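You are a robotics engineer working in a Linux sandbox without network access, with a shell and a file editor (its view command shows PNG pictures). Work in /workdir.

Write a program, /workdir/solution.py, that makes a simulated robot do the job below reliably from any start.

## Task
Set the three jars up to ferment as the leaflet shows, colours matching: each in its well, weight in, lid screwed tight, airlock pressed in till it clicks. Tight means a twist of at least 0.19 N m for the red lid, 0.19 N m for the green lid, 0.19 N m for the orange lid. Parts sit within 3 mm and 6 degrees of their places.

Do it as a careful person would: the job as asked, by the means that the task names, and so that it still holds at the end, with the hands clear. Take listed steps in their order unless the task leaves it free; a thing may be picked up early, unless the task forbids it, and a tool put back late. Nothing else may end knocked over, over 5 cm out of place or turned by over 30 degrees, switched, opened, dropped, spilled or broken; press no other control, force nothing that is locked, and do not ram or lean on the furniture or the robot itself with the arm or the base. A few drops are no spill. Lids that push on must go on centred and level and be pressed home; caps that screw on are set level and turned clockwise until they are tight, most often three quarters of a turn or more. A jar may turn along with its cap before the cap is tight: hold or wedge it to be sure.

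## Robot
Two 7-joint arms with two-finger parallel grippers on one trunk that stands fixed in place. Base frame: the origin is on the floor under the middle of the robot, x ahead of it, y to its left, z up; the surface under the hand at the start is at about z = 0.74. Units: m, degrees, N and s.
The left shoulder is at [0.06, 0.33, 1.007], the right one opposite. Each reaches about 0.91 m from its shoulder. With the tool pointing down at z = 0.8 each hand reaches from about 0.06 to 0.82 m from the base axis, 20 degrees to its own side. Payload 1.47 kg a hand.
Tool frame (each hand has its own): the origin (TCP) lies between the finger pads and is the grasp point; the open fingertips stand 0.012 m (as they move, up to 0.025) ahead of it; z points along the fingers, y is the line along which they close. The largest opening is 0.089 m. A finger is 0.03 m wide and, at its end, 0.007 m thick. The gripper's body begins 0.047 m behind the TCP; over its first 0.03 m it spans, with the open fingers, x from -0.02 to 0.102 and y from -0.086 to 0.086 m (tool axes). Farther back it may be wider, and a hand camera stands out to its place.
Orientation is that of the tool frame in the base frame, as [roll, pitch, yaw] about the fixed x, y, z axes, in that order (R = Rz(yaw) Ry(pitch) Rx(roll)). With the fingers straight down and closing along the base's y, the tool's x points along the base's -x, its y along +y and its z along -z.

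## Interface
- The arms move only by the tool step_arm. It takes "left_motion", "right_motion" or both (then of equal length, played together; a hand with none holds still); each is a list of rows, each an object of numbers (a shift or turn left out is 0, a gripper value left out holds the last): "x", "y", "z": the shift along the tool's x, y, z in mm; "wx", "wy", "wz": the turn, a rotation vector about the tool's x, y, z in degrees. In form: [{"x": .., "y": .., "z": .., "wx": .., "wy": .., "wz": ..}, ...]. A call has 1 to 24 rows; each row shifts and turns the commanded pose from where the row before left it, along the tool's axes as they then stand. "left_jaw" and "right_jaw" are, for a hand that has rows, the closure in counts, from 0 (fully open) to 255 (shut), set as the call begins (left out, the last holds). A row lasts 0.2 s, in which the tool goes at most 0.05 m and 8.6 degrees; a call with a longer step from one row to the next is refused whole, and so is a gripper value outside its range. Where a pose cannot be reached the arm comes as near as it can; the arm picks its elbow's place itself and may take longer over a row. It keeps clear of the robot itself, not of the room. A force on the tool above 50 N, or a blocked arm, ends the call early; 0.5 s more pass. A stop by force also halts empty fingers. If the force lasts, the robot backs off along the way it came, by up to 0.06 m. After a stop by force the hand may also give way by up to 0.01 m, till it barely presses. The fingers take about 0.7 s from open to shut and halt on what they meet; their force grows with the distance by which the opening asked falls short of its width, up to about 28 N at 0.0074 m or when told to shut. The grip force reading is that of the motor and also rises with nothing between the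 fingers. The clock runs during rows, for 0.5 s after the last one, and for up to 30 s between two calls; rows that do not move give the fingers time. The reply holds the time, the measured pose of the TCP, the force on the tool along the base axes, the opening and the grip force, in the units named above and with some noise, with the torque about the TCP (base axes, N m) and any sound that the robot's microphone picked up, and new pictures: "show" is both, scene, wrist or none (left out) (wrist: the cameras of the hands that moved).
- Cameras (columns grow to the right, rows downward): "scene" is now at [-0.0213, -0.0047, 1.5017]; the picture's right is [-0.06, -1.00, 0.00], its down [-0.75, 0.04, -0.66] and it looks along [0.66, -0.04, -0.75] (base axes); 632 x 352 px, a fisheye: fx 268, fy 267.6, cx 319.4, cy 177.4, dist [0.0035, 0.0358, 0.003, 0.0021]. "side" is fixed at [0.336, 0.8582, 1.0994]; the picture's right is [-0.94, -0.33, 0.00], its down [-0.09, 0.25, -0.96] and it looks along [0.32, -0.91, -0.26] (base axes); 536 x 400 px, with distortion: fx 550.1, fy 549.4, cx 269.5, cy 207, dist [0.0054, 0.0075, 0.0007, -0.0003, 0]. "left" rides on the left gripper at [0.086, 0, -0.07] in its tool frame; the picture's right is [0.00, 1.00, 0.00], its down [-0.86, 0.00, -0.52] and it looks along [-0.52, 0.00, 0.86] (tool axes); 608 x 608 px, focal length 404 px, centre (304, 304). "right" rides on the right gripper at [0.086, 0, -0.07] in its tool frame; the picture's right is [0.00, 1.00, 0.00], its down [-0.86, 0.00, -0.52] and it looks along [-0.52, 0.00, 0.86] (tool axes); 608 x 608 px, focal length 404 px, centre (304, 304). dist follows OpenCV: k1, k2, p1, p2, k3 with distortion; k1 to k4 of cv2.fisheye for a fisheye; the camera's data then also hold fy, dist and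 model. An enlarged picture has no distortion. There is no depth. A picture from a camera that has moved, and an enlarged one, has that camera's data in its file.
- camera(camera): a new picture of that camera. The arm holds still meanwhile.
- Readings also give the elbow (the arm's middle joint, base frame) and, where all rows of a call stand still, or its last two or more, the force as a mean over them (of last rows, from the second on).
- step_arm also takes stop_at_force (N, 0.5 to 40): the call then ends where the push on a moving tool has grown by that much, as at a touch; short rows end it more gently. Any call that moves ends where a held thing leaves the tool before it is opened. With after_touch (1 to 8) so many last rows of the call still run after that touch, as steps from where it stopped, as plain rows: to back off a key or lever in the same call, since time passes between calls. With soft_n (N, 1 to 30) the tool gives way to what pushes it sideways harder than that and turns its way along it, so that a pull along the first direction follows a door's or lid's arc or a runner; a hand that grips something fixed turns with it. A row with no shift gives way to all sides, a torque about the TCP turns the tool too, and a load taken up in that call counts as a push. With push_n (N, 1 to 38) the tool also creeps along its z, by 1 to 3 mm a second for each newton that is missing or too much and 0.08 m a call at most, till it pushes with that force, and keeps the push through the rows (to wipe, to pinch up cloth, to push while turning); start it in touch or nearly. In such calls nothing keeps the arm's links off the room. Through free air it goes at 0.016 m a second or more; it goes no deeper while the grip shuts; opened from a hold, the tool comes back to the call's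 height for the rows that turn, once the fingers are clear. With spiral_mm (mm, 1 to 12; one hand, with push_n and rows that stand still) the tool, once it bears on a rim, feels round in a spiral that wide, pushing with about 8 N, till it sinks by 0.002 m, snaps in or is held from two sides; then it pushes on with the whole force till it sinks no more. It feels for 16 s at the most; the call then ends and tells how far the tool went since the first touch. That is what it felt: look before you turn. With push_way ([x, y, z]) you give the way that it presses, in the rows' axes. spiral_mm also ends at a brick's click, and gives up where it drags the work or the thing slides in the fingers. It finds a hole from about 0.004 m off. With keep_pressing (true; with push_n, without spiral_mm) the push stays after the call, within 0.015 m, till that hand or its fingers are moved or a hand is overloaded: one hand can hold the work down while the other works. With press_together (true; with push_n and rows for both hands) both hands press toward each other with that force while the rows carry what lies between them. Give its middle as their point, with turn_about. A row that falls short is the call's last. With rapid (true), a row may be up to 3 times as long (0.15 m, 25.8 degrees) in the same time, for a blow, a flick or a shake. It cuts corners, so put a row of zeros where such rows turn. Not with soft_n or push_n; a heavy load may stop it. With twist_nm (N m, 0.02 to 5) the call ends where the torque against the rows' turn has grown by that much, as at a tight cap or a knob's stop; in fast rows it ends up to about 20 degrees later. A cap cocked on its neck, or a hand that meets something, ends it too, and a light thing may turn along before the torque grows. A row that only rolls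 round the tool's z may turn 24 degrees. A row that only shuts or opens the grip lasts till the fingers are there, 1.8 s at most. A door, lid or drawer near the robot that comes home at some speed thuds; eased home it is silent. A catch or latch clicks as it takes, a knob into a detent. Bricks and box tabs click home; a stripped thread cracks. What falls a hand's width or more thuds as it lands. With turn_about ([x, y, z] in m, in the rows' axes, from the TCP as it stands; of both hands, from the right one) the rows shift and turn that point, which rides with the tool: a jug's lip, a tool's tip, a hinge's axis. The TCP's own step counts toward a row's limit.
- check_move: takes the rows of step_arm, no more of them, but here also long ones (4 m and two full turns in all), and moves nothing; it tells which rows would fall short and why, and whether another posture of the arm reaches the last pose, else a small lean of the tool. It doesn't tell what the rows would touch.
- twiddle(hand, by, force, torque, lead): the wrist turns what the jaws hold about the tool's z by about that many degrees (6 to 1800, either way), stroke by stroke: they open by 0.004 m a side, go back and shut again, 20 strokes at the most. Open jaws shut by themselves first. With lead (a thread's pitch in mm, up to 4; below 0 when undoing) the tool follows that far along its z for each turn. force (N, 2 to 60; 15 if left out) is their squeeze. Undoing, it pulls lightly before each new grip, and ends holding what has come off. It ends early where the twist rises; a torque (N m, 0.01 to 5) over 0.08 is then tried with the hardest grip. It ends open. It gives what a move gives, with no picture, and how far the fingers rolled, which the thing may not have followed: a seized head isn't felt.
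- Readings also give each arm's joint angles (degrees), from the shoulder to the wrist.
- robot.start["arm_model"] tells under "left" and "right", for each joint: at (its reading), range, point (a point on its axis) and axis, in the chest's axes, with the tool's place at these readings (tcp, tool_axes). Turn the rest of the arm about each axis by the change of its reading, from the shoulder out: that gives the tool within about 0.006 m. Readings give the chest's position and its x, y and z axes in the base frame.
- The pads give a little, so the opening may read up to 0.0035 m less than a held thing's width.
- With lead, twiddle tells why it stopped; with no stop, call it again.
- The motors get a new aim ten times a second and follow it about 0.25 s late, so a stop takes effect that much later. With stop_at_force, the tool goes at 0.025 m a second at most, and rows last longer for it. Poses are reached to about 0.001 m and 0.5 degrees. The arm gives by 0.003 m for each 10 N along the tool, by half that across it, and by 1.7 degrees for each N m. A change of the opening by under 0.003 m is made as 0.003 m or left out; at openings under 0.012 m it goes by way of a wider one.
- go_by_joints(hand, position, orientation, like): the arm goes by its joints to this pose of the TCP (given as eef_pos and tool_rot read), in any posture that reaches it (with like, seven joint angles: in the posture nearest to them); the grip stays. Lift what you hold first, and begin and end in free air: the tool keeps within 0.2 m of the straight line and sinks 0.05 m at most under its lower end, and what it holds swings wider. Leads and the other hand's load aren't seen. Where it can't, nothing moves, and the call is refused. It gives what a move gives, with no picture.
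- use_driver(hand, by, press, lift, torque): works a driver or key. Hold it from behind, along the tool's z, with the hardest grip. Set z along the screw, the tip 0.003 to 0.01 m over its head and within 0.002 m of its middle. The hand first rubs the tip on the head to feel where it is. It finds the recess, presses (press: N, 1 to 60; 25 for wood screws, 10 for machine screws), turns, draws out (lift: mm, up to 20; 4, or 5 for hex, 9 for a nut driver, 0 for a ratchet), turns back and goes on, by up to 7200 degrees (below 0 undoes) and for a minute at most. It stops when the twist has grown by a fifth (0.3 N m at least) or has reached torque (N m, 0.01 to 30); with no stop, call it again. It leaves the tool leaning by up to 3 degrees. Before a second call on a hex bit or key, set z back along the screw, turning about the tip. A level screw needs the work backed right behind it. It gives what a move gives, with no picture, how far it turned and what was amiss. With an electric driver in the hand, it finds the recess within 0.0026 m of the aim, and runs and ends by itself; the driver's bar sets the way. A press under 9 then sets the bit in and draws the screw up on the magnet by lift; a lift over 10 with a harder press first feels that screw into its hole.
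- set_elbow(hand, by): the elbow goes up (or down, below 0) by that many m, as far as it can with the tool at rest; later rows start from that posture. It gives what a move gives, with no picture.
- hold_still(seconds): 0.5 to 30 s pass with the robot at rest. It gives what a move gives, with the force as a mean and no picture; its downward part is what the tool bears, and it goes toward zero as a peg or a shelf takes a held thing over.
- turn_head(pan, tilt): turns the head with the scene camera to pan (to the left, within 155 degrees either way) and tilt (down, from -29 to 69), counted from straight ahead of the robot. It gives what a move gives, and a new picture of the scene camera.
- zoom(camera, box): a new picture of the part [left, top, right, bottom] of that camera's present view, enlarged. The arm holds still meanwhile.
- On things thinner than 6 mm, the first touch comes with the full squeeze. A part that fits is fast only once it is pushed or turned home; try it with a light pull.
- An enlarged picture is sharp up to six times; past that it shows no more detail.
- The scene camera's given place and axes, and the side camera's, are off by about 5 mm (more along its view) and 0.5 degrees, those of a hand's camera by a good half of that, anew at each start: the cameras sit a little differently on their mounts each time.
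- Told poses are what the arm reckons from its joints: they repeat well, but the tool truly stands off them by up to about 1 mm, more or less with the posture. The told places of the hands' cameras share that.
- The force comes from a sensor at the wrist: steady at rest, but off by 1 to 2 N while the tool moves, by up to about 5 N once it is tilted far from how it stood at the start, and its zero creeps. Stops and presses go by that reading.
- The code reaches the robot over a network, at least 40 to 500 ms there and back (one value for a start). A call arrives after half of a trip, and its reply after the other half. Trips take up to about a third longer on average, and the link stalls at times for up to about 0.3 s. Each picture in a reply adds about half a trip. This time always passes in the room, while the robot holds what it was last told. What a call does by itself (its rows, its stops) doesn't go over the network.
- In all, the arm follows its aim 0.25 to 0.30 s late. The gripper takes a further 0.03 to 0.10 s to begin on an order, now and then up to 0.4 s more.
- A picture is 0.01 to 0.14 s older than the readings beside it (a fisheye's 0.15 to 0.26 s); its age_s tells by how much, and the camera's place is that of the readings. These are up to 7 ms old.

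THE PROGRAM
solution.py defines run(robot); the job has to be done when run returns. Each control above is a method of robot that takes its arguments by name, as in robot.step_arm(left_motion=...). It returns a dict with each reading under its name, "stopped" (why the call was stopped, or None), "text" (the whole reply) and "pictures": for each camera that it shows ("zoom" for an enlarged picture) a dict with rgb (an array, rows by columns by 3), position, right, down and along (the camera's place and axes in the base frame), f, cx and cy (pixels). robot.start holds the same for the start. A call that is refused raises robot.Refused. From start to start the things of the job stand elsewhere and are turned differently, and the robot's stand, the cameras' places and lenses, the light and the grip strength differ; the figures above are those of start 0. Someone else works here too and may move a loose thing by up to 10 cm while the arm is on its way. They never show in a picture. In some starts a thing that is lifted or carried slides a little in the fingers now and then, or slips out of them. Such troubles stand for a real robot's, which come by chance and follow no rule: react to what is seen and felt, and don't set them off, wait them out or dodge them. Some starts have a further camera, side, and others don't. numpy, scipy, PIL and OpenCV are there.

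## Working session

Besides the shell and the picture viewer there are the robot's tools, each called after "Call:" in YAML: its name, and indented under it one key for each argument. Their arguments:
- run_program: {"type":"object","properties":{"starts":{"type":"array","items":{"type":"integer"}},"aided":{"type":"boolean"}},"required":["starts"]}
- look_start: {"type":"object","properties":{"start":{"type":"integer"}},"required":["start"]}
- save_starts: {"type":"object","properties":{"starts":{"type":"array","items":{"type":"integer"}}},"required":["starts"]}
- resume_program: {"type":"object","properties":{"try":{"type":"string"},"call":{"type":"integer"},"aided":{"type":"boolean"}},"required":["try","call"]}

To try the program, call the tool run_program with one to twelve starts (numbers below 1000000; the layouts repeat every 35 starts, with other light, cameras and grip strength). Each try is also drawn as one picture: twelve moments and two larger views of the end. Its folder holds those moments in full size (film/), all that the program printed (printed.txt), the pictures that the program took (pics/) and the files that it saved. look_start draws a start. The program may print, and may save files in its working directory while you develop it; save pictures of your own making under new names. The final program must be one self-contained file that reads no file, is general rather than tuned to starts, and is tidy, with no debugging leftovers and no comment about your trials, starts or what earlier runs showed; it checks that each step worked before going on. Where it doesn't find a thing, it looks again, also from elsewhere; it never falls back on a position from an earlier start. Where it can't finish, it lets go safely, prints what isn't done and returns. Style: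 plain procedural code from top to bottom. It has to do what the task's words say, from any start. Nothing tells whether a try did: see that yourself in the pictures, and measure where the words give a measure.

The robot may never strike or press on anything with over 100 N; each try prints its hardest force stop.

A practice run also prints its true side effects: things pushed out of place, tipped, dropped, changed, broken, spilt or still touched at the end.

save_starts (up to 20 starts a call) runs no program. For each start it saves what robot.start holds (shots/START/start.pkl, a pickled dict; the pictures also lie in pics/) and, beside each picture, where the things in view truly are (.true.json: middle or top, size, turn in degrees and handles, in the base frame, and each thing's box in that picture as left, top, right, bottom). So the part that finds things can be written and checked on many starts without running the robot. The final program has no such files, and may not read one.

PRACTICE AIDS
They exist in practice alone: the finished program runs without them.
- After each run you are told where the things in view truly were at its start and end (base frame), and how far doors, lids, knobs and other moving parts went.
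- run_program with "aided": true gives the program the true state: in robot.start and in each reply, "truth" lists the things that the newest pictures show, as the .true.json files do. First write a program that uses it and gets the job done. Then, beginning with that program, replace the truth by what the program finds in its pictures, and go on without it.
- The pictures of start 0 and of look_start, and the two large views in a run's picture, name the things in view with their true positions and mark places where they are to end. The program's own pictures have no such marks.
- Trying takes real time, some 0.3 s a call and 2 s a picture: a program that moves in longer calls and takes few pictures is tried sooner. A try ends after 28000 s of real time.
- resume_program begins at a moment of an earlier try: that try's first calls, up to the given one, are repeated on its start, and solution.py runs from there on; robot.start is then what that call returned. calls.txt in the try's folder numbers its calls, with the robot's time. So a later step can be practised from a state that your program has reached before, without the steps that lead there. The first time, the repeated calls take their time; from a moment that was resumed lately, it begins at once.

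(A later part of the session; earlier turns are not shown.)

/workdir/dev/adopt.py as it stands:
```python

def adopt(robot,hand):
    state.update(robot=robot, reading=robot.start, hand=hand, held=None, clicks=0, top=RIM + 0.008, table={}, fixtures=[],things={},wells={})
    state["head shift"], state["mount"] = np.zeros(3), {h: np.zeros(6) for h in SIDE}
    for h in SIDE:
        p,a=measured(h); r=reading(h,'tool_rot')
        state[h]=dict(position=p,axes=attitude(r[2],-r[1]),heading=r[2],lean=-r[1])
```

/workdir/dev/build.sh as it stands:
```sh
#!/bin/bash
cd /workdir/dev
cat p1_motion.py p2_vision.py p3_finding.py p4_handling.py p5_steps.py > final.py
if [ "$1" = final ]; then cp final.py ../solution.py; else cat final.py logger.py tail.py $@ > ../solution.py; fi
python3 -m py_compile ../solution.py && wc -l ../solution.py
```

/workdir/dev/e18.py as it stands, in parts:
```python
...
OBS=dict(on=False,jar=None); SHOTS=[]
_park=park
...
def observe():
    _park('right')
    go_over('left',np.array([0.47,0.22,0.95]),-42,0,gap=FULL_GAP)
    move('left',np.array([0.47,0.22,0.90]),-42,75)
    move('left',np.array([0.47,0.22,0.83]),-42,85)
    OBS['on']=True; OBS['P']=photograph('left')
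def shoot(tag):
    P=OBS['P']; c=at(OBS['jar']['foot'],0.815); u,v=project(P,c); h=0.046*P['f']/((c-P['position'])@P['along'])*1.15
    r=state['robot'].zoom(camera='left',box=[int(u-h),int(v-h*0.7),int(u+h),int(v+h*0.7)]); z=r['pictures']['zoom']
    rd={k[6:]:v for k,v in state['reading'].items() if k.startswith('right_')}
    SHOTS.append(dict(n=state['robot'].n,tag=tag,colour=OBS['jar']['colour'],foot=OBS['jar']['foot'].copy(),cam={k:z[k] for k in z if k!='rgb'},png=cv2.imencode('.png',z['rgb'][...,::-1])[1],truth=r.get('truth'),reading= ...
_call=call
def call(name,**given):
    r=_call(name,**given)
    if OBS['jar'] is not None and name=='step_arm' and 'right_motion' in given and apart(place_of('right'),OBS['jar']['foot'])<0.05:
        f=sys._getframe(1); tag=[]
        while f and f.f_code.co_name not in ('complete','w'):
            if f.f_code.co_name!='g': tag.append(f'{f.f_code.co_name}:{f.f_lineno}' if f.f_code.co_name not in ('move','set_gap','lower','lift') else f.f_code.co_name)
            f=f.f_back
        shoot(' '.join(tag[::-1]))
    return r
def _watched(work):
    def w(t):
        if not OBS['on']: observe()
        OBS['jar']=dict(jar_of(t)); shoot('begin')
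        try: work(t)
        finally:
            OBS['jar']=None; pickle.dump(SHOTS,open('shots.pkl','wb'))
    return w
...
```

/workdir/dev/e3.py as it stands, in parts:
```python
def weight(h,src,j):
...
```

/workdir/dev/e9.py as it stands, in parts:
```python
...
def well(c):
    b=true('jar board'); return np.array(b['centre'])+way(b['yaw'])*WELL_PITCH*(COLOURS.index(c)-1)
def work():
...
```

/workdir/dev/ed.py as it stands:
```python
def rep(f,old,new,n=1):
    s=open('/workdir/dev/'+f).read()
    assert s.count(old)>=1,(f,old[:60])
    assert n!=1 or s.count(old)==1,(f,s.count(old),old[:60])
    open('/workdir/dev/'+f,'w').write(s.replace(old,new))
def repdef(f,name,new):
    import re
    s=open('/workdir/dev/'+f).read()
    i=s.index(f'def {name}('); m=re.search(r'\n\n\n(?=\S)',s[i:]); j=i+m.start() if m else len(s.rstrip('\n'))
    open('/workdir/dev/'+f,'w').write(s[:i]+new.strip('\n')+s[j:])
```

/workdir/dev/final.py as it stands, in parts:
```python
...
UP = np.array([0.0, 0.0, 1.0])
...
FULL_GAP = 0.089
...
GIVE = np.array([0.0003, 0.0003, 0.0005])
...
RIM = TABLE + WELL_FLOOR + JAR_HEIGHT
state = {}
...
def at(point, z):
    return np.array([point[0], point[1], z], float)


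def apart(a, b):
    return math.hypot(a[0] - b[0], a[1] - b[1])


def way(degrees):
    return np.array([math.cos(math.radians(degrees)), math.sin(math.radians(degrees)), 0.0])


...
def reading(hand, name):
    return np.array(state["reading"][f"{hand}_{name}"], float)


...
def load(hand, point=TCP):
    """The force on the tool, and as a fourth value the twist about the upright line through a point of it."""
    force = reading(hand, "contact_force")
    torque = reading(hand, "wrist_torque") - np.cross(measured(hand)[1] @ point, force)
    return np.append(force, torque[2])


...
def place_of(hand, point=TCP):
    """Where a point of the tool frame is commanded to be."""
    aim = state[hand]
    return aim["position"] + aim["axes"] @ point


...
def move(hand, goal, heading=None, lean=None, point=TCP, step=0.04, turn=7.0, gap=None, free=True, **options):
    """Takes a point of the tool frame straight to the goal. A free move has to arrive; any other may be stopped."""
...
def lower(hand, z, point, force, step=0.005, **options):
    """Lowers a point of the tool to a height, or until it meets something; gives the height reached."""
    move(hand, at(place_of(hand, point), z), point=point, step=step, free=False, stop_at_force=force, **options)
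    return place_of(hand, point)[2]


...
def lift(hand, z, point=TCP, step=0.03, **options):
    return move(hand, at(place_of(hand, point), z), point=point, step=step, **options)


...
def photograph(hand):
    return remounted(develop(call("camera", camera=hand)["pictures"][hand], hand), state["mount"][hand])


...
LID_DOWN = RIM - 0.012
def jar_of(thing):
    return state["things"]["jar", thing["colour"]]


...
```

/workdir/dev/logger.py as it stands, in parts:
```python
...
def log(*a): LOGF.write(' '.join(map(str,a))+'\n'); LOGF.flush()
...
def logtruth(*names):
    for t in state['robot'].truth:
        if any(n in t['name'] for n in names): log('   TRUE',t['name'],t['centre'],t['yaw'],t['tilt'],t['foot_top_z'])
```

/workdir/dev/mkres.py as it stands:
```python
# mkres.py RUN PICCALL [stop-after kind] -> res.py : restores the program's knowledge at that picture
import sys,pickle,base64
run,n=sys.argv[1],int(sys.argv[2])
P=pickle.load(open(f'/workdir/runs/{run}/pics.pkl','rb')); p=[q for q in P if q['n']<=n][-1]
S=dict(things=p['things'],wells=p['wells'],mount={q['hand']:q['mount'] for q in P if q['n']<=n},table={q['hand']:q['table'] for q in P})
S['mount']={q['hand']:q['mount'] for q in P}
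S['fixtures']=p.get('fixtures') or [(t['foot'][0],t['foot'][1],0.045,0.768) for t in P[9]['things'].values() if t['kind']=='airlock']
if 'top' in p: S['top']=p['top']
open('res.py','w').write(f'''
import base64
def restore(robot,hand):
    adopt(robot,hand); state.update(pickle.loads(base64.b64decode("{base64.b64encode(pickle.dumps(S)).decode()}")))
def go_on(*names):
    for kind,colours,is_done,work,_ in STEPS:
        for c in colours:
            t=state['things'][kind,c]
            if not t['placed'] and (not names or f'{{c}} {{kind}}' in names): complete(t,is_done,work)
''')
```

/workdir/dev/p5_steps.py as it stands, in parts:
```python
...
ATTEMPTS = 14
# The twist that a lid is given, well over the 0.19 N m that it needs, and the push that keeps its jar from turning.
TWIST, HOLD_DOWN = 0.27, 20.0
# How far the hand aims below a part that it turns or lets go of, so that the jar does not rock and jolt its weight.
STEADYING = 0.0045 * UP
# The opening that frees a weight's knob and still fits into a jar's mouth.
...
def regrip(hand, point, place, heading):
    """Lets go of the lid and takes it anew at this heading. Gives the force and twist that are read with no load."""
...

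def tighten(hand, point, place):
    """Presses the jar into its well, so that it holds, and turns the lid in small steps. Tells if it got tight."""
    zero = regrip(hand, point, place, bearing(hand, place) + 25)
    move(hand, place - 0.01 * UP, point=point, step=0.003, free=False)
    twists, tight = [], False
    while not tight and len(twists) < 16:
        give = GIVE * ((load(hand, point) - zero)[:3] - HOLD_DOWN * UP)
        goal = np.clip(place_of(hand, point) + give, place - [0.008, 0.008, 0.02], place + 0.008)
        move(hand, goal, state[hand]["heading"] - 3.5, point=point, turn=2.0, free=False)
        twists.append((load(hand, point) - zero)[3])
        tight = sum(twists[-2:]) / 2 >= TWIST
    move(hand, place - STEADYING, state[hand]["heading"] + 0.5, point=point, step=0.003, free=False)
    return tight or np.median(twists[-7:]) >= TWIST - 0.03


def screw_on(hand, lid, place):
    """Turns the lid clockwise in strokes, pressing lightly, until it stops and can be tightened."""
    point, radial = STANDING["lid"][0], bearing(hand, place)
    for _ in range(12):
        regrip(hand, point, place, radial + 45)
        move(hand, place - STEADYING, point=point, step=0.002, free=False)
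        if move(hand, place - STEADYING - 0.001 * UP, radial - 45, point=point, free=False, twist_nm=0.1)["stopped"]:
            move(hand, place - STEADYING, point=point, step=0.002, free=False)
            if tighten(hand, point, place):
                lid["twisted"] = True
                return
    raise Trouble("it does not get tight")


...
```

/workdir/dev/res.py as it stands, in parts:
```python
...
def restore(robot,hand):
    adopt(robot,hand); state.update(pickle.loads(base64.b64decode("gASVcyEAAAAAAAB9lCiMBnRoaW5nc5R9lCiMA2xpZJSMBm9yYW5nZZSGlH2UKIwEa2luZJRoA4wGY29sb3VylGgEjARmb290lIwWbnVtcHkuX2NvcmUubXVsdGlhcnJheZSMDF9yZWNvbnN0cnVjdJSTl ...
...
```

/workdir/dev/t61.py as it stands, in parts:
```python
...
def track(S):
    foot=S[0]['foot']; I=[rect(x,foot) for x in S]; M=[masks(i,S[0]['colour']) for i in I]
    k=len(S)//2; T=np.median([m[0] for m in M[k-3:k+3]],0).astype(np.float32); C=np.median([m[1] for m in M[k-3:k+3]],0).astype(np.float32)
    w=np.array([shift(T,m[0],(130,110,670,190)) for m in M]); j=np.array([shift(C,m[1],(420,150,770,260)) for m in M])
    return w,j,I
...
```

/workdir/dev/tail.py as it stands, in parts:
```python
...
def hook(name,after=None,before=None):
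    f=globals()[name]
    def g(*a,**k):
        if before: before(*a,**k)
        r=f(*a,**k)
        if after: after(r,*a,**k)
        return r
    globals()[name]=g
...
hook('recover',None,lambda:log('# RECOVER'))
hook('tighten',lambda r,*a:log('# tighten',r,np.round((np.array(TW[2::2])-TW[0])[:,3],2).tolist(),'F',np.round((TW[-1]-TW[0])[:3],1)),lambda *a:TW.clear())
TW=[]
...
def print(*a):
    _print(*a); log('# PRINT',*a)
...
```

```bash
cd /workdir/dev; python3 - <<'EOF'
from ed import *
f='p5_steps.py'
rep(f,'''# The twist that a lid is given, well over the 0.19 N m that it needs, and the push that keeps its jar from turning.
TWIST, HOLD_DOWN = 0.27, 20.0
# How far the hand aims below a part that it turns or lets go of, so that the jar does not rock and jolt its weight.
''','''# The twist that a lid is given, well over the 0.19 N m that it needs.
TWIST = 0.27
# The pushes that keep a jar from turning and that keep it flat in its well.
HOLD_DOWN, HOLD_FLAT = 20.0, 8.0
# How far the hand aims below a part that it turns or lets go of, so that the jar does not rock and jolt its weight.
''')
rep(f,'''def tighten(hand, point, place):''','''def settle(hand, zero):
    """Presses lightly and gives way sideways till the jar stands flat, so that it does not drop back when let go."""
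    for _ in range(8):
        amiss = (load(hand) - zero)[:3] - HOLD_FLAT * UP
        if math.hypot(*amiss[:2]) < 1.2 and abs(amiss[2]) < 3:
            return
        move(hand, place_of(hand) + GIVE * amiss, step=0.002, free=False)


def tighten(hand, point, place):''')
rep(f,'''    move(hand, place - STEADYING, state[hand]["heading"] + 0.5, point=point, step=0.003, free=False)
''','''    move(hand, place_of(hand, point), state[hand]["heading"] + 0.5, point=point, free=False)
    settle(hand, zero)
''')
rep(f,'''        regrip(hand, point, place, radial + 45)
        move(hand, place - STEADYING, point=point, step=0.002, free=False)
        if move(hand, place - STEADYING - 0.001 * UP, radial - 45, point=point, free=False, twist_nm=0.1)["stopped"]:
            move(hand, place - STEADYING, point=point, step=0.002, free=False)
            if tighten(hand, point, place):
                lid["twisted"] = True
                return
''','''        zero = regrip(hand, point, place, radial + 45)
        move(hand, place - STEADYING, point=point, step=0.002, free=False)
        stroke = move(hand, place - STEADYING - 0.001 * UP, radial - 45, point=point, free=False, twist_nm=0.1)
        settle(hand, zero)
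        if stroke["stopped"] and tighten(hand, point, place):
            lid["twisted"] = True
            return
''')
rep('tail.py',"hook('tighten',lambda r,*a:log('# tighten',r,np.round((np.array(TW[2::2])-TW[0])[:,3],2).tolist(),'F',np.round((TW[-1]-TW[0])[:3],1)),lambda *a:TW.clear())",
"""hook('tighten',lambda r,*a:log('# tighten',r,np.round((np.array(TW[2:SET[0]:2])-TW[0])[:,3],2).tolist(),'F',np.round((TW[SET[0]-1]-TW[0])[:3],1)),lambda *a:TW.clear())
SET=[0]
hook('settle',lambda r,h,z:log('# settle',len(TW)-SET[0]-1,np.round((np.array(TW[SET[0]:])-z)[:,:3],1).tolist()),lambda *a:SET.__setitem__(0,len(TW)))""")
s=open('e18.py').read()
i=s.index('def call(name'); j=s.index('def _watched')
s=s[:i]+'''def call(name,**given):
    opening=OBS['jar'] is not None and name=='step_arm' and 'right_jaw' in given and apart(place_of('right'),OBS['jar']['foot'])<0.03 and FULL_GAP*(1-given['right_jaw']/255)>reading('right','finger_gap')+0.005
    if opening:
        f=sys._getframe(1); tag=[]
        while f and f.f_code.co_name not in ('complete','w'):
            if f.f_code.co_name!='g': tag.append(f.f_code.co_name)
            f=f.f_back
        shoot('before')
    r=_call(name,**given)
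    if opening: shoot(' '.join(tag[::-1]))
    return r
'''+s[j:]
s=s.replace("        try: work(t)\n","        try: work(t); shoot('end')\n").replace("    _park('right')\n","    _park('right')\n")
open('e19.py','w').write(s)
EOF
./build.sh e19.py
```

```text
1677 ../solution.py
```

Call:
run_program:
  starts: [2105,225,56,1025]
  aided: true

```text
start 2105: the program ran to its end; ended at 1378 s after 765 calls; force stops 0; side effects: none; picture: runs/060_start2105/film.png
truly, at the start (base frame, m): jar board middle [0.685, -0.05, 0.754], turned -90.0 degrees; beet jar middle [0.866, 0.218, 0.794], turned -49.0 degrees; glass weight middle [0.617, 0.293, 0.751], turned -126.0 degrees; bean jar middle [0.714, 0.328, 0.794], turned -86.0 degrees; glass weight middle [0.487, 0.106, 0.751], turned -115.0 degrees; carrot jar middle [0.676, 0.186, 0.794], turned -93.0 degrees; glass weight middle [0.562, 0.088, 0.751], turned -120.0 degrees; red lid middle [0.593, -0.463, 0.75], turned -108.0 degrees; red airlock middle [0.756, -0.336, 0.793], turned -90.0 degrees; green lid middle [0.539, -0.335, 0.75], turned -77.0 degrees; green airlock middle [0.757, -0.406, 0.793], turned -90.0 degrees; orange lid middle [0.667, -0.298, 0.75], turned -102.0 degrees; orange airlock middle [0.756, -0.266, 0.793], turned -90.0 degrees; airlock stand middle [0.756, -0.336, 0.754], turned -90.0 degrees
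truly, at the end (base frame, m): jar board middle [0.686, -0.05, 0.754], turned -90.0 degrees; beet jar middle [0.686, 0.056, 0.802], turned -64.0 degrees; glass weight middle [0.686, 0.055, 0.829], turned -157.0 degrees; bean jar middle [0.686, -0.049, 0.802], turned -122.0 degrees; glass weight middle [0.687, -0.155, 0.829], turned -146.0 degrees; carrot jar middle [0.687, -0.154, 0.802], turned -121.0 degrees; glass weight middle [0.687, -0.048, 0.829], turned -132.0 degrees; red lid middle [0.686, 0.056, 0.854], turned -109.0 degrees; red airlock middle [0.686, 0.056, 0.89], turned 1.0 degrees; green lid middle [0.686, -0.049, 0.854], turned -65.0 degrees; green airlock middle [0.686, -0.049, 0.89], turned -65.0 degrees; orange lid middle [0.687, -0.154, 0.854], turned 25.0 degrees; orange airlock middle [0.687, -0.154, 0.89], turned -59.0 degrees
The green lid: it slipped out of the fingers.
The green lid: it is no longer there.
All three jars are set up.
calls 765 t 1377.7 real 1861 cpu 59

start 225: the program ran to its end; ended at 986 s after 627 calls; force stops 0; side effects: none; picture: runs/060_start225/film.png
truly, at the start (base frame, m): jar board middle [0.721, -0.048, 0.754], turned -90.0 degrees; beet jar middle [0.846, 0.23, 0.794], turned -86.0 degrees; glass weight middle [0.503, 0.299, 0.751], turned -84.0 degrees; bean jar middle [0.695, 0.322, 0.794], turned -63.0 degrees; glass weight middle [0.481, 0.183, 0.751], turned -116.0 degrees; carrot jar middle [0.724, 0.187, 0.794], turned -117.0 degrees; glass weight middle [0.613, 0.057, 0.751], turned -108.0 degrees; red lid middle [0.457, -0.339, 0.75], turned -63.0 degrees; red airlock middle [0.741, -0.402, 0.793], turned -99.0 degrees; green lid middle [0.64, -0.374, 0.75],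 turned -62.0 degrees; green airlock middle [0.73, -0.471, 0.793], turned -99.0 degrees; orange lid middle [0.557, -0.268, 0.75], turned -99.0 degrees; orange airlock middle [0.752, -0.333, 0.793], turned -99.0 degrees
truly, at the end (base frame, m): jar board middle [0.721, -0.047, 0.754], turned -90.0 degrees; beet jar middle [0.721, 0.06, 0.802], turned -112.0 degrees; glass weight middle [0.721, 0.059, 0.829], turned -108.0 degrees; bean jar middle [0.721, -0.046, 0.802], turned -95.0 degrees; glass weight middle [0.72, -0.152, 0.829], turned -159.0 degrees; carrot jar middle [0.721, -0.151, 0.802], turned -151.0 degrees; glass weight middle [0.72, -0.047, 0.829], turned 107.0 degrees; red lid middle [0.721, 0.06, 0.854], turned -76.0 degrees; red airlock middle [0.721, 0.06, 0.89], turned -128.0 degrees; green lid middle [0.721, -0.046, 0.854], turned -115.0 degrees; green airlock middle [0.721, -0.046, 0.89], turned -60.0 degrees; orange lid middle [0.721, -0.151, 0.854], turned -133.0 degrees; orange airlock middle [0.721, -0.151, 0.89], turned -84.0 degrees
All three jars are set up.
calls 627 t 985.5 real 1349 cpu 56

start 56: the program ran to its end; ended at 1042 s after 740 calls; force stops 0; side effects: none; picture: runs/060_start56/film.png
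truly, at the start (base frame, m): jar board middle [0.675, -0.04, 0.754], turned -92.0 degrees; beet jar middle [0.857, 0.284, 0.794], turned -50.0 degrees; glass weight middle [0.499, 0.301, 0.751], turned -63.0 degrees; bean jar middle [0.68, 0.343, 0.794], turned -81.0 degrees; glass weight middle [0.479, 0.215, 0.751], turned -71.0 degrees; carrot jar middle [0.858, 0.118, 0.794], turned -76.0 degrees; glass weight middle [0.5, 0.024, 0.751], turned -65.0 degrees; red lid middle [0.472, -0.395, 0.75], turned -124.0 degrees; red airlock middle [0.737, -0.34, 0.793], turned -99.0 degrees; green lid middle [0.474, -0.267, 0.75], turned -75.0 degrees; green airlock middle [0.726, -0.409, 0.793], turned -99.0 degrees; orange lid middle [0.635, -0.291, 0.75], turned -88.0 degrees; orange airlock middle [0.747, -0.27, 0.793], turned -99.0 degrees; airlock stand middle [0.737, -0.34, 0.754], turned -99.0 degrees
truly, at the end (base frame, m): jar board middle [0.675, -0.038, 0.754], turned -92.0 degrees; beet jar middle [0.679, 0.068, 0.802], turned -85.0 degrees; glass weight middle [0.678, 0.067, 0.829], turned -99.0 degrees; bean jar middle [0.675, -0.037, 0.802], turned -123.0 degrees; glass weight middle [0.675, -0.037, 0.829], turned -102.0 degrees; carrot jar middle [0.672, -0.142, 0.802], turned -100.0 degrees; glass weight middle [0.672, -0.143, 0.829], turned -95.0 degrees; red lid middle [0.679, 0.068, 0.854], turned -129.0 degrees; red airlock middle [0.679, 0.068, 0.89], turned -123.0 degrees; green lid middle [0.675, -0.037, 0.854], turned -113.0 degrees; green airlock middle [0.675, -0.037, 0.89], turned -75.0 degrees; orange lid middle [0.672, -0.142, 0.854], turned -48.0 degrees; orange airlock middle [0.672, -0.142, 0.89], turned -84.0 degrees
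All three jars are set up.
calls 740 t 1042.0 real 1478 cpu 58

start 1025: the program ran to its end; ended at 993 s after 675 calls; force stops 0; side effects: none; picture: runs/060_start1025/film.png
truly, at the start (base frame, m): jar board middle [0.722, -0.059, 0.754], turned -90.0 degrees; beet jar middle [0.836, 0.237, 0.794], turned -53.0 degrees; glass weight middle [0.45, 0.264, 0.751], turned -59.0 degrees; bean jar middle [0.693, 0.292, 0.794], turned -72.0 degrees; glass weight middle [0.588, 0.253, 0.751], turned -100.0 degrees; carrot jar middle [0.707, 0.172, 0.794], turned -98.0 degrees; glass weight middle [0.542, 0.029, 0.751], turned -106.0 degrees; red lid middle [0.494, -0.393, 0.75], turned -122.0 degrees; red airlock middle [0.732, -0.361, 0.793], turned -69.0 degrees; green lid middle [0.615, -0.38, 0.75], turned -84.0 degrees; green airlock middle [0.757, -0.427, 0.793], turned -69.0 degrees; orange lid middle [0.566, -0.134, 0.75], turned -57.0 degrees; orange airlock middle [0.708, -0.296, 0.793], turned -69.0 degrees
truly, at the end (base frame, m): jar board middle [0.723, -0.058, 0.754], turned -90.0 degrees; beet jar middle [0.723, 0.048, 0.802], turned -81.0 degrees; glass weight middle [0.723, -0.056, 0.829], turned -102.0 degrees; bean jar middle [0.724, -0.057, 0.802], turned -112.0 degrees; glass weight middle [0.723, 0.048, 0.829], turned -142.0 degrees; carrot jar middle [0.724, -0.162, 0.802], turned -153.0 degrees; glass weight middle [0.724, -0.161, 0.829], turned -124.0 degrees; red lid middle [0.723, 0.048, 0.854], turned -123.0 degrees; red airlock middle [0.723, 0.048, 0.89], turned 5.0 degrees; green lid middle [0.724, -0.057, 0.854], turned -140.0 degrees; green airlock middle [0.724, -0.057, 0.89], turned -32.0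 degrees; orange lid middle [0.724, -0.162, 0.854], turned -99.0 degrees; orange airlock middle [0.724, -0.162, 0.89], turned -69.0 degrees
The red weight: it is no longer there.
The green lid: it slipped out of the fingers.
All three jars are set up.
calls 675 t 992.9 real 1365 cpu 60
```

```bash
cd /workdir/dev; cp final_051.py ../solution.py; python3 t62.py 060; grep -h "# settle" ../runs/060_*/log.txt | awk '{print $3}' | sort | uniq -c | tr '\n' ' '; echo; grep -h "# settle" ../runs/060_start2105/log.txt | cut -c1-200 | head -12; grep -h "# tighten" ../runs/060_*/log.txt | cut -c1-110
```

```text
after seat    12 rms 0.17 top [0.06 0.1  0.11 0.17 0.52]
after stroke  48 rms 0.26 top [0.26 0.39 0.41 0.73 1.35]
after stop    12 rms 0.12 top [0.09 0.09 0.16 0.22 0.26]
after tight   12 rms 0.12 top [0.08 0.09 0.11 0.13 0.36]
airlock       12 rms 0.17 top [0.14 0.2  0.22 0.29 0.34]
net [0.  0.1 0.1 0.2 0.2 0.6 0.6 0.8 0.9 1. ] rms 0.51 12
225g:327:before:0.5 225g:580:before:0.6 225o:443:before:0.7 225o:463:before:-0.6 225o:589:begin:-0.4 225o:620:before:0.5 56r:247:before:1.0 56o:447:before:0.7
      4 0      11 1      21 2      19 3       5 4       5 5       2 6       5 7 
# settle 1 [[-1.8, -2.6, 5.3], [1.0, 0.1, 6.5]]
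# settle 1 [[0.5, -0.4, 4.1], [0.3, -0.8, 6.7]]
# settle 2 [[-1.2, -0.9, 4.3], [-2.8, -1.5, 7.1], [0.5, 0.5, 6.6]]
# settle 7 [[-1.9, -0.8, 5.2], [-1.0, -0.8, 5.6], [-1.0, -0.9, 6.8], [-0.9, -0.8, 7.4], [-1.2, -1.1, 7.7], [1.6, 0.9, 6.6], [-1.3, -1.2, 8.5], [-1.4, -1.2, 8.3]]
# settle 6 [[-0.9, -0.6, 2.4], [-3.1, 0.3, 4.3], [-1.7, 0.7, 4.8], [-2.6, -0.3, 6.8], [-1.2, 0.7, 7.2], [-1.2, 0.1, 7.3], [-0.3, 0.2, 7.8]]
# settle 7 [[-2.1, -1.3, 19.9], [3.4, 2.4, 12.7], [-0.1, -0.8, 11.0], [2.6, 1.6, 9.0], [1.2, 1.3, 8.7], [-1.4, -0.6, 9.8], [1.5, 1.8, 7.8], [-1.2, -0.3, 8.5]]
# settle 2 [[-3.0, -0.4, 7.0], [-2.9, -0.4, 6.6], [0.0, 0.9, 7.4]]
# settle 1 [[-2.7, -1.1, 8.2], [0.2, 0.0, 7.6]]
# settle 1 [[-1.8, -1.1, 5.5], [0.1, -0.4, 6.0]]
# settle 0 [[-0.4, -1.0, 7.9]]
# settle 4 [[0.4, 0.9, 0.9], [-2.5, -0.2, 5.6], [-2.3, -0.3, 6.5], [-2.3, -0.6, 7.6], [0.5, 0.2, 6.9]]
# settle 3 [[-0.9, -0.4, 19.5], [1.8, 0.9, 13.3], [3.6, 2.1, 9.7], [0.3, 0.3, 9.7]]
# tighten True [0.25, 0.24, 0.26, 0.29] F [ 0.8  0.2 17.5]
# tighten True [0.14, 0.2, 0.2, 0.28, 0.31] F [-0.7 -1.1 19.4]
# tighten True [0.19, 0.23, 0.26, 0.3] F [-2.7 -0.2 19.2]
# tighten True [0.18, 0.19, 0.26, 0.25, 0.26, 0.31] F [-1.3 -0.4 20.1]
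# tighten True [0.05, 0.18, 0.19, 0.26, 0.28] F [-1.  -0.7 19.6]
# tighten True [0.12, 0.22, 0.29, 0.28] F [-2.1 -0.6 18.7]
# tighten True [0.21, 0.21, 0.24, 0.3, 0.31] F [ 0.1 -0.1 16.4]
# tighten True [0.23, 0.31, 0.29] F [-1.6 -1.2 17.5]
# tighten True [0.15, 0.19, 0.19, 0.29, 0.32] F [-1.3  0.5 19. ]
# tighten True [0.21, 0.22, 0.25, 0.28, 0.3] F [ 1.2  0.3 18.6]
# tighten True [0.17, 0.2, 0.2, 0.25, 0.3] F [-1.2 -0.1 19.8]
# tighten True [0.22, 0.26, 0.28] F [-2.  -1.5 18.3]
```

```bash
cd /workdir/dev; cmp ../solution.py final_051.py && echo clean; cat > t63.py <<'EOF'
exec(open('t61.py').read().split("if __name__")[0])
for d in sorted(sum([glob.glob(f'/workdir/runs/{r}*') for r in sys.argv[1:]],[])):
    A=pickle.load(open(d+'/shots.pkl','rb'))
    for c in ('red','green','orange'):
        S=[x for x in A if x['colour']==c]; w,j,I=track(S); o=w-j
        if np.ptp(o)>0.5 or np.abs(np.diff(j)).max()>2:
            print(d.split('start')[1],c,' '.join(f"{x['n']}{'|' if x['tag']=='begin' else 'b' if x['tag']=='before' else 'e' if x['tag']=='end' else 'a'}{v-o[0]:.1f}" for x,v in zip(S,o)))
        for k in range(1,len(S)):
            if S[k-1]['tag']=='before' and abs(j[k]-j[k-1])>0.6: print('   jump',d.split('start')[1],c,S[k]['n'],round(j[k]-j[k-1],2))
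EOF
python3 t63.py 060; L(){ awk -v a=$2 -v b=$3 '$1+0>=a && $1+0<=b && $3=="r"' ../runs/060_start$1/log.txt | sed 's/ q .*stopped/ STOP/; s/ q .*//' | cut -c1-112; echo; }; L 56 238 247; L 225 317 327
```

```text
clean
   jump 1025 orange 484 0.73
225 green 310|0.0 327b0.5 329a0.5 340b0.6 342a0.5 348b0.6 350a0.6 359b0.6 361a0.6 370b0.6 372a0.7 381b0.7 383a0.7 397b0.7 399a0.7 401e0.7 541|0.7 580b1.3 582a1.3 584e1.2
225 orange 406|0.0 423b0.2 425a0.4 433b0.1 435a0.1 443b0.8 445a0.8 452b0.8 454a0.8 463b0.2 465a0.4 474b0.5 476a0.4 492b0.5 494a0.7 496e1.0 589|0.7 620b1.2 622a0.9 624e0.9
   jump 225 orange 465 1.35
56 red 229|0.0 247b1.0 249a1.1 257b1.0 259a1.0 267b1.0 269a1.1 277b1.0 279a1.1 286b1.1 288a1.2 296b1.1 298a1.1 312b1.2 314a1.1 316e1.1 525|1.1 566b1.5 568a1.5 570e1.5 573|1.4 595e1.4
56 green 321|0.0 345b0.3 347a0.4 353b0.5 355a0.5 363b0.5 365a0.4 373b0.5 375a0.5 383b0.5 385a0.6 394b0.6 396a0.6 410b0.6 412a0.6 414e0.6 600|0.6 634b0.7 636a0.8 638e0.7 641|0.8 663e0.7
56 orange 419|0.0 447b0.7 449a0.8 458b0.7 460a0.7 470b0.8 472a0.8 480b0.6 482a0.7 488b0.8 490a0.7 501b0.7 503a0.7 515b0.7 517a0.6 519e0.6 668|0.7 708b1.0 710a0.9 712e0.9 715|0.9 737e1.0
238 382.3 r 0.4734 -0.3943 0.8164 | -179.7 -11.9 -15.0 F -0.7 -0.2 0.2 T 0.03 -0.1 -0.01 g 0.0604
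240 388.5 r 0.5132 -0.0989 0.8161 | -179.9 -12.0 48.1 F -0.5 -0.3 -0.1 T 0.03 -0.08 -0.03 g 0.0604
241 391.3 r 0.5301 0.0369 0.8166 | 179.8 -12.2 77.8 F -0.4 0.0 -0.2 T 0.0 -0.06 -0.03 g 0.0604
242 392.5 r 0.5304 0.0364 0.906 | -180.0 -12.0 77.7 F -0.5 -0.5 -0.6 T 0.06 -0.08 -0.04 g 0.0604
243 395.3 r 0.6777 0.0675 0.9056 | 179.9 -12.0 77.7 F -0.3 0.0 -0.2 T 0.0 -0.05 -0.03 g 0.0604
245 396.8 r 0.6777 0.0667 0.906 | 179.9 -12.1 77.7 F -0.2 -0.2 -0.2 T 0.03 -0.04 -0.03 g 0.0604
246 400.1 r 0.6783 0.0671 0.8754 | 179.9 -12.1 77.7 F 0.2 0.5 0.7 T 0.01 -0.06 -0.04 g 0.0604 STOP in row 12 (ri

317 538.1 r 0.6383 -0.3777 0.7675 | 180.0 -22.0 30.1 F 0.1 -0.7 0.4 T 0.1 0.04 0.06 g 0.08
318 539.6 r 0.6382 -0.3775 0.7676 | 180.0 -22.0 30.1 F 0.1 -0.6 0.4 T 0.1 0.04 0.07 g 0.0605
319 542.8 r 0.6376 -0.3772 0.8188 | 180.0 -21.9 30.1 F 0.0 -0.3 -0.5 T 0.07 0.0 0.04 g 0.0605
321 547.5 r 0.6332 -0.1791 0.819 | 179.8 -21.9 68.1 F 0.0 -0.7 -0.1 T 0.09 0.0 0.04 g 0.0605
322 548.8 r 0.6331 -0.1791 0.9066 | 180.0 -21.8 68.5 F 0.2 -0.8 -0.4 T 0.12 0.02 0.04 g 0.0605
323 551.9 r 0.7186 -0.0504 0.9075 | 179.9 -21.8 68.5 F 0.4 -0.9 -0.1 T 0.12 0.06 0.06 g 0.0605
325 553.6 r 0.7181 -0.0503 0.9076 | 179.9 -21.9 68.6 F 0.2 -0.8 -0.1 T 0.11 0.04 0.05 g 0.0605
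326 556.8 r 0.7187 -0.05 0.8765 | -180.0 -21.9 68.1 F 0.1 -0.4 0.2 T 0.09 -0.04 0.05 g 0.0605 STOP in row 12 (ri
```

```bash
cd /workdir/dev; python3 mkres.py 060_start56 244; cat > e20.py <<'EOF'
def _run(robot):
    restore(robot,'right'); lid=state['things']['lid','red']; state['held']=lid; foot=lid['held'][0]; jar=jar_of(lid)
    OBS['on']=True; OBS['P']=photograph('left'); OBS['jar']=dict(jar); s=way(-132)
    log('jar',jar['foot'],'lid',place_of('right',foot)); shoot('begin'); logtruth('beet','red lid')
    for rep in range(2):
        for step in (0.001,0.003):
            for off in (0,1,-1):
                move('right',at(jar['foot']+0.001*off*s,RIM+0.005),point=foot)
                z=lower('right',LID_DOWN+0.001,foot,3,step=step)
                shoot(f'down step {step} off {off} z {z-RIM:.4f}')
                lift('right',RIM+0.005,foot,step=0.002); shoot('up')
    pickle.dump(SHOTS,open('shots.pkl','wb'))
EOF
./build.sh e19.py adopt.py res.py e20.py; grep -n "PIC 244" ../runs/060_start56/log.txt; grep -A1 "PIC 244" ../runs/060_start56/log.txt | cut -c1-120
```

```text
1705 ../solution.py
357:  PIC 244 right
  PIC 244 right
# inspect [-6.   0.1 25.9] lean 11.9 best 0.93 err [0.7 0.9 0. ] true tilt 0 z 0.879
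```

Call:
resume_program:
  try: "060_start56"
  call: 243
  aided: true

```text
start 56: the program ran to its end; ended at 457 s after 62 calls; force stops 0; side effects: pj lid0 is still touched; picture: runs/061_start56/film.png
truly, at the start (base frame, m): jar board middle [0.675, -0.04, 0.754], turned -92.0 degrees; beet jar middle [0.857, 0.284, 0.794], turned -50.0 degrees; glass weight middle [0.499, 0.301, 0.751], turned -63.0 degrees; bean jar middle [0.68, 0.343, 0.794], turned -81.0 degrees; glass weight middle [0.479, 0.215, 0.751], turned -71.0 degrees; carrot jar middle [0.858, 0.118, 0.794], turned -76.0 degrees; glass weight middle [0.5, 0.024, 0.751], turned -65.0 degrees; red lid middle [0.472, -0.395, 0.75], turned -124.0 degrees; red airlock middle [0.737, -0.34, 0.793], turned -99.0 degrees; green lid middle [0.474, -0.267, 0.75], turned -75.0 degrees; green airlock middle [0.726, -0.409, 0.793], turned -99.0 degrees; orange lid middle [0.635, -0.291, 0.75], turned -88.0 degrees; orange airlock middle [0.747, -0.27, 0.793], turned -99.0 degrees; airlock stand middle [0.737, -0.34, 0.754], turned -99.0 degrees
truly, at the end (base frame, m): jar board middle [0.674, -0.039, 0.754], turned -92.0 degrees; beet jar middle [0.677, 0.065, 0.802], turned -72.0 degrees; glass weight middle [0.678, 0.066, 0.829], turned -86.0 degrees; bean jar middle [0.673, -0.039, 0.802], turned -112.0 degrees; glass weight middle [0.674, -0.04, 0.829], turned -91.0 degrees; carrot jar middle [0.67, -0.144, 0.802], turned -100.0 degrees; glass weight middle [0.67, -0.144, 0.829], turned -94.0 degrees; red lid middle [0.679, 0.067, 0.871], turned -31.0 degrees; red airlock middle [0.737, -0.34, 0.793], turned -99.0 degrees; green lid middle [0.474, -0.267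, 0.75], turned -75.0 degrees; green airlock middle [0.726, -0.409, 0.793], turned -99.0 degrees; orange lid middle [0.635, -0.291, 0.75], turned -88.0 degrees; orange airlock middle [0.747, -0.27, 0.793], turned -99.0 degrees; leaflet middle [0.955, -0.221, 0.873], turned -92.0 degrees; airlock stand middle [0.737, -0.34, 0.754], turned -99.0 degrees
calls 62 t 456.5 real 103 cpu 2
```

```bash
cd /workdir/dev; cp final_051.py ../solution.py; cat > t64.py <<'EOF'
exec(open('t61.py').read().split("if __name__")[0])
S=pickle.load(open(glob.glob(f'/workdir/runs/{sys.argv[1]}*')[0]+'/shots.pkl','rb')); w,j,I=track(S); o=w-j
for k in range(1,len(S)-1,2): print(S[k]['tag'],'| dw %.2f %.2f'%(o[k]-o[k-1],o[k+1]-o[k]),'djar %.2f %.2f'%(j[k]-j[k-1],j[k+1]-j[k]),S[k]['reading']['contact_force'])
EOF
python3 t64.py 061; grep -E "^jar|TRUE" ../runs/061*/log.txt | head -4
```

```text
down step 0.001 off 0 z -0.0069 | dw 0.01 -0.72 djar 0.12 0.95 [-0.1, -0.4, 0.5]
down step 0.001 off 1 z -0.0072 | dw 0.08 -0.04 djar -0.01 0.08 [0.1, 0.0, 0.3]
down step 0.001 off -1 z 0.0002 | dw -0.03 0.01 djar 0.06 0.02 [-0.1, 0.1, 0.6]
down step 0.003 off 0 z -0.0014 | dw 0.00 0.00 djar -0.02 -0.02 [-0.4, -0.1, -0.4]
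down step 0.003 off 1 z -0.0070 | dw -0.04 0.05 djar 0.06 -0.04 [-0.2, 0.4, 0.6]
down step 0.003 off -1 z -0.0009 | dw -0.01 -0.02 djar 0.07 0.08 [-0.8, -0.4, 0.2]
down step 0.001 off 0 z -0.0068 | dw 0.10 -0.04 djar -0.36 0.26 [-0.3, -0.5, 0.0]
down step 0.001 off 1 z -0.0071 | dw -0.06 0.02 djar 0.10 -0.06 [0.6, 0.0, 0.1]
down step 0.001 off -1 z -0.0012 | dw 0.00 0.02 djar -0.04 -0.10 [-1.2, -0.7, -0.1]
down step 0.003 off 0 z 0.0007 | dw -0.83 -0.03 djar -0.08 0.13 [-0.5, -0.5, 0.3]
down step 0.003 off 1 z -0.0070 | dw -0.03 -0.01 djar 0.03 0.11 [-0.9, 0.1, 0.5]
down step 0.003 off -1 z -0.0004 | dw -0.01 0.01 djar -0.05 -0.04 [-0.7, -0.2, 0.4]
jar [0.6778 0.0663 0.748 ] lid [0.6776 0.0659 0.8793]
   TRUE beet jar [0.678, 0.066, 0.802] -73.0 0 [0.748, 0.856]
   TRUE red lid [0.677, 0.066, 0.889] -32.0 0 [0.879, 0.899]
```

```bash
cd /workdir/dev; L(){ awk -v a=$2 -v b=$3 '$1+0>=a && $1+0<=b && ($3=="r")' ../runs/060_start$1/log.txt | sed 's/ q .*stopped/ STOP/; s/ q .*//' | cut -c1-112; echo; }; L 225 434 466; L 1025 476 485
```

```text
434 703.8 r 0.7264 -0.1547 0.8643 | 180.0 0.0 -29.8 F 0.3 -0.2 -0.1 T 0.03 0.05 0.0 g 0.0736
436 706.9 r 0.7244 -0.1454 0.8638 | 179.8 -0.2 60.0 F 0.2 -0.6 0.2 T 0.1 0.03 0.0 g 0.0736
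438 709.9 r 0.7242 -0.145 0.8641 | 179.8 -0.2 60.0 F -0.6 -0.1 0.1 T 0.05 0.0 0.01 g 0.0595
439 711.1 r 0.7247 -0.1449 0.8642 | -180.0 0.0 60.0 F -1.7 -0.6 4.5 T 0.0 0.04 -0.01 g 0.0595
440 716.4 r 0.7273 -0.1539 0.8632 | 179.8 -0.2 -29.7 F -3.4 -1.8 4.7 T -0.01 0.11 0.06 g 0.0595
441 717.5 r 0.7272 -0.154 0.8632 | 179.9 -0.3 -29.7 F -1.6 -1.4 6.8 T -0.04 0.17 0.04 g 0.0595
442 718.4 r 0.7271 -0.1541 0.8632 | -180.0 -0.4 -29.8 F 0.8 -0.9 7.4 T -0.07 0.16 0.01 g 0.0595
444 720.5 r 0.7271 -0.1541 0.8633 | 179.9 -0.4 -29.8 F -0.1 -0.1 -0.3 T 0.02 -0.02 0.0 g 0.0736
446 723.6 r 0.7251 -0.1443 0.864 | 179.9 0.1 60.3 F 0.0 -0.3 -0.3 T 0.05 0.0 0.0 g 0.0736
448 726.6 r 0.7248 -0.1439 0.8641 | 179.9 0.0 60.1 F -0.8 -0.2 -0.2 T 0.05 0.02 0.0 g 0.0595
449 727.9 r 0.7243 -0.1447 0.8644 | 179.8 -0.3 60.1 F 1.2 1.8 4.4 T 0.13 0.04 -0.02 g 0.0595
450 732.4 r 0.7279 -0.1554 0.863 | 179.9 0.0 -30.0 F 0.2 -1.0 4.2 T 0.05 -0.01 0.04 g 0.0595
451 733.2 r 0.7279 -0.1554 0.863 | 179.9 0.0 -30.0 F -1.2 -0.5 7.3 T -0.02 0.04 0.03 g 0.0595
453 735.4 r 0.7279 -0.1555 0.863 | 179.9 0.1 -29.9 F -0.2 -0.3 -0.2 T 0.05 -0.03 0.01 g 0.0736
455 738.5 r 0.7238 -0.1454 0.8653 | 180.0 -0.2 60.4 F 0.1 -0.4 -0.4 T 0.06 0.01 -0.01 g 0.0736
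457 741.6 r 0.7242 -0.1459 0.8653 | -179.9 -0.1 60.2 F 0.5 -0.8 -0.5 T 0.09 -0.02 0.01 g 0.0595
458 742.9 r 0.7241 -0.1458 0.8653 | -179.9 -0.2 60.2 F 0.4 -1.1 6.0 T -0.01 0.2 0.02 g 0.0595
459 746.7 r 0.7265 -0.1534 0.8641 | -179.7 -0.1 -29.9 F -2.0 -1.7 5.8 T 0.06 -0.04 0.05 g 0.0595
460 747.6 r 0.7264 -0.1534 0.864 | -179.7 -0.1 -29.9 F -0.9 -1.4 6.6 T 0.08 0.0 0.02 g 0.0595
461 748.5 r 0.7264 -0.1534 0.864 | -179.7 -0.1 -29.9 F -0.9 -1.3 6.8 T 0.06 0.01 0.02 g 0.0595
462 749.4 r 0.7264 -0.1535 0.864 | -179.6 -0.1 -29.9 F -0.5 -0.3 7.8 T 0.06 0.05 0.0 g 0.0595
464 751.7 r 0.7263 -0.1535 0.8641 | -179.6 -0.1 -29.9 F -0.1 -0.5 -0.5 T 0.08 -0.02 0.0 g 0.0736
466 754.8 r 0.7239 -0.145 0.8648 | 179.8 0.0 60.0 F 0.1 -0.3 -0.2 T 0.05 0.0 0.01 g 0.0736

476 730.7 r 0.7255 -0.1578 0.8646 | 179.9 -2.2 59.5 F -0.1 0.3 0.0 T -0.01 -0.03 0.01 g 0.0739
478 733.9 r 0.7256 -0.1576 0.8648 | 179.8 -2.3 59.4 F -0.4 0.3 0.2 T -0.01 -0.08 0.0 g 0.0601
479 735.1 r 0.7256 -0.1576 0.8648 | 179.7 -2.3 59.4 F -0.6 0.1 6.0 T -0.06 0.05 0.01 g 0.0601
480 740.3 r 0.7278 -0.1648 0.864 | 179.9 -2.5 -30.5 F -3.5 -0.8 7.1 T -0.04 0.11 0.05 g 0.0601
481 741.1 r 0.7276 -0.1649 0.864 | 180.0 -2.6 -30.5 F -0.7 -0.2 7.0 T -0.04 0.1 0.05 g 0.0601
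483 743.1 r 0.7277 -0.1649 0.864 | 179.9 -2.5 -30.5 F -0.2 0.2 0.0 T -0.02 -0.05 0.02 g 0.0739
485 746.1 r 0.7259 -0.158 0.8634 | -179.9 -2.3 59.2 F -0.2 0.2 0.0 T -0.01 -0.05 0.0 g 0.0739
```

```bash
cd /workdir/dev; cp bak051/p?_*.py .; python3 - <<'EOF'
from ed import *
import re
s=open('tail.py').read()
i=s.index("hook('tighten'"); j=s.index("TW=[]")
s=s[:i]+"hook('tighten',lambda r,*a:log('# tighten',r,np.round((np.array(TW[2::2])-TW[0])[:,3],2).tolist(),'F',np.round((TW[-1]-TW[0])[:3],1)),lambda *a:TW.clear())\n"+s[j:]
open('tail.py','w').write(s)
EOF
sed -n '/^def outline/,/^def refind/p' p2_vision.py | head -120; grep -n "HEAD_TILES =" -A2 p3_finding.py; grep -n "^def refind" -A12 p*.py | cut -d- -f3-; cat ../runs/051_start2105/pics/005_zoom.json | head -c 600; cat ../runs/051_start2105/pics/004_scene.json | head -c 700
```

```text
5:HEAD_TILES = ([145, 110, 335, 255], [305, 110, 495, 255])
6-# The support from which a fit is believed: of a thing that is partly hidden, and of one in plain view.
7-LIKELY, SURE = 0.4, 0.6
p2_vision.py:295:def refind(picture, thing, spread):
    """The thing as the picture shows it, within so many m of where it is thought to be."""
    pose = search([picture], [thing], grid(spread, 0.001))
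    fits = [fit([picture], pose, (), reaches) for reaches in ((10, 5, 2), (4, 2))]
    return max(fits, key=lambda fitted: fitted["support"])


def levelled(picture, thing, z):
    """The thing moved along the line of sight till its foot is at this height."""
    place = seen_at(picture, project(picture, middle(thing)), middle(thing)[2] + z - thing["foot"][2])
    return posed(thing, place, thing["axis"])


{"position": [-0.0208, -0.0, 1.5022], "right": [-0.0005, -1.0, 0.0], "down": [-0.7434, 0.0003, -0.6689], "along": [0.6689, -0.0003, -0.7434], "f": 755.6, "cx": 586.5, "cy": 297.8, "age_s": 0.205}{"position": [-0.0208, -0.0, 1.5022], "right": [-0.0006, -1.0, 0.0], "down": [-0.7434, 0.0005, -0.6688], "along": [0.6688, -0.0004, -0.7434], "f": 268.0, "cx": 319.4, "cy": 177.4, "fy": 267.6, "dist": [0.0035, 0.0358, 0.003, 0.0021], "model": "fisheye", "age_s": 0.197}
```

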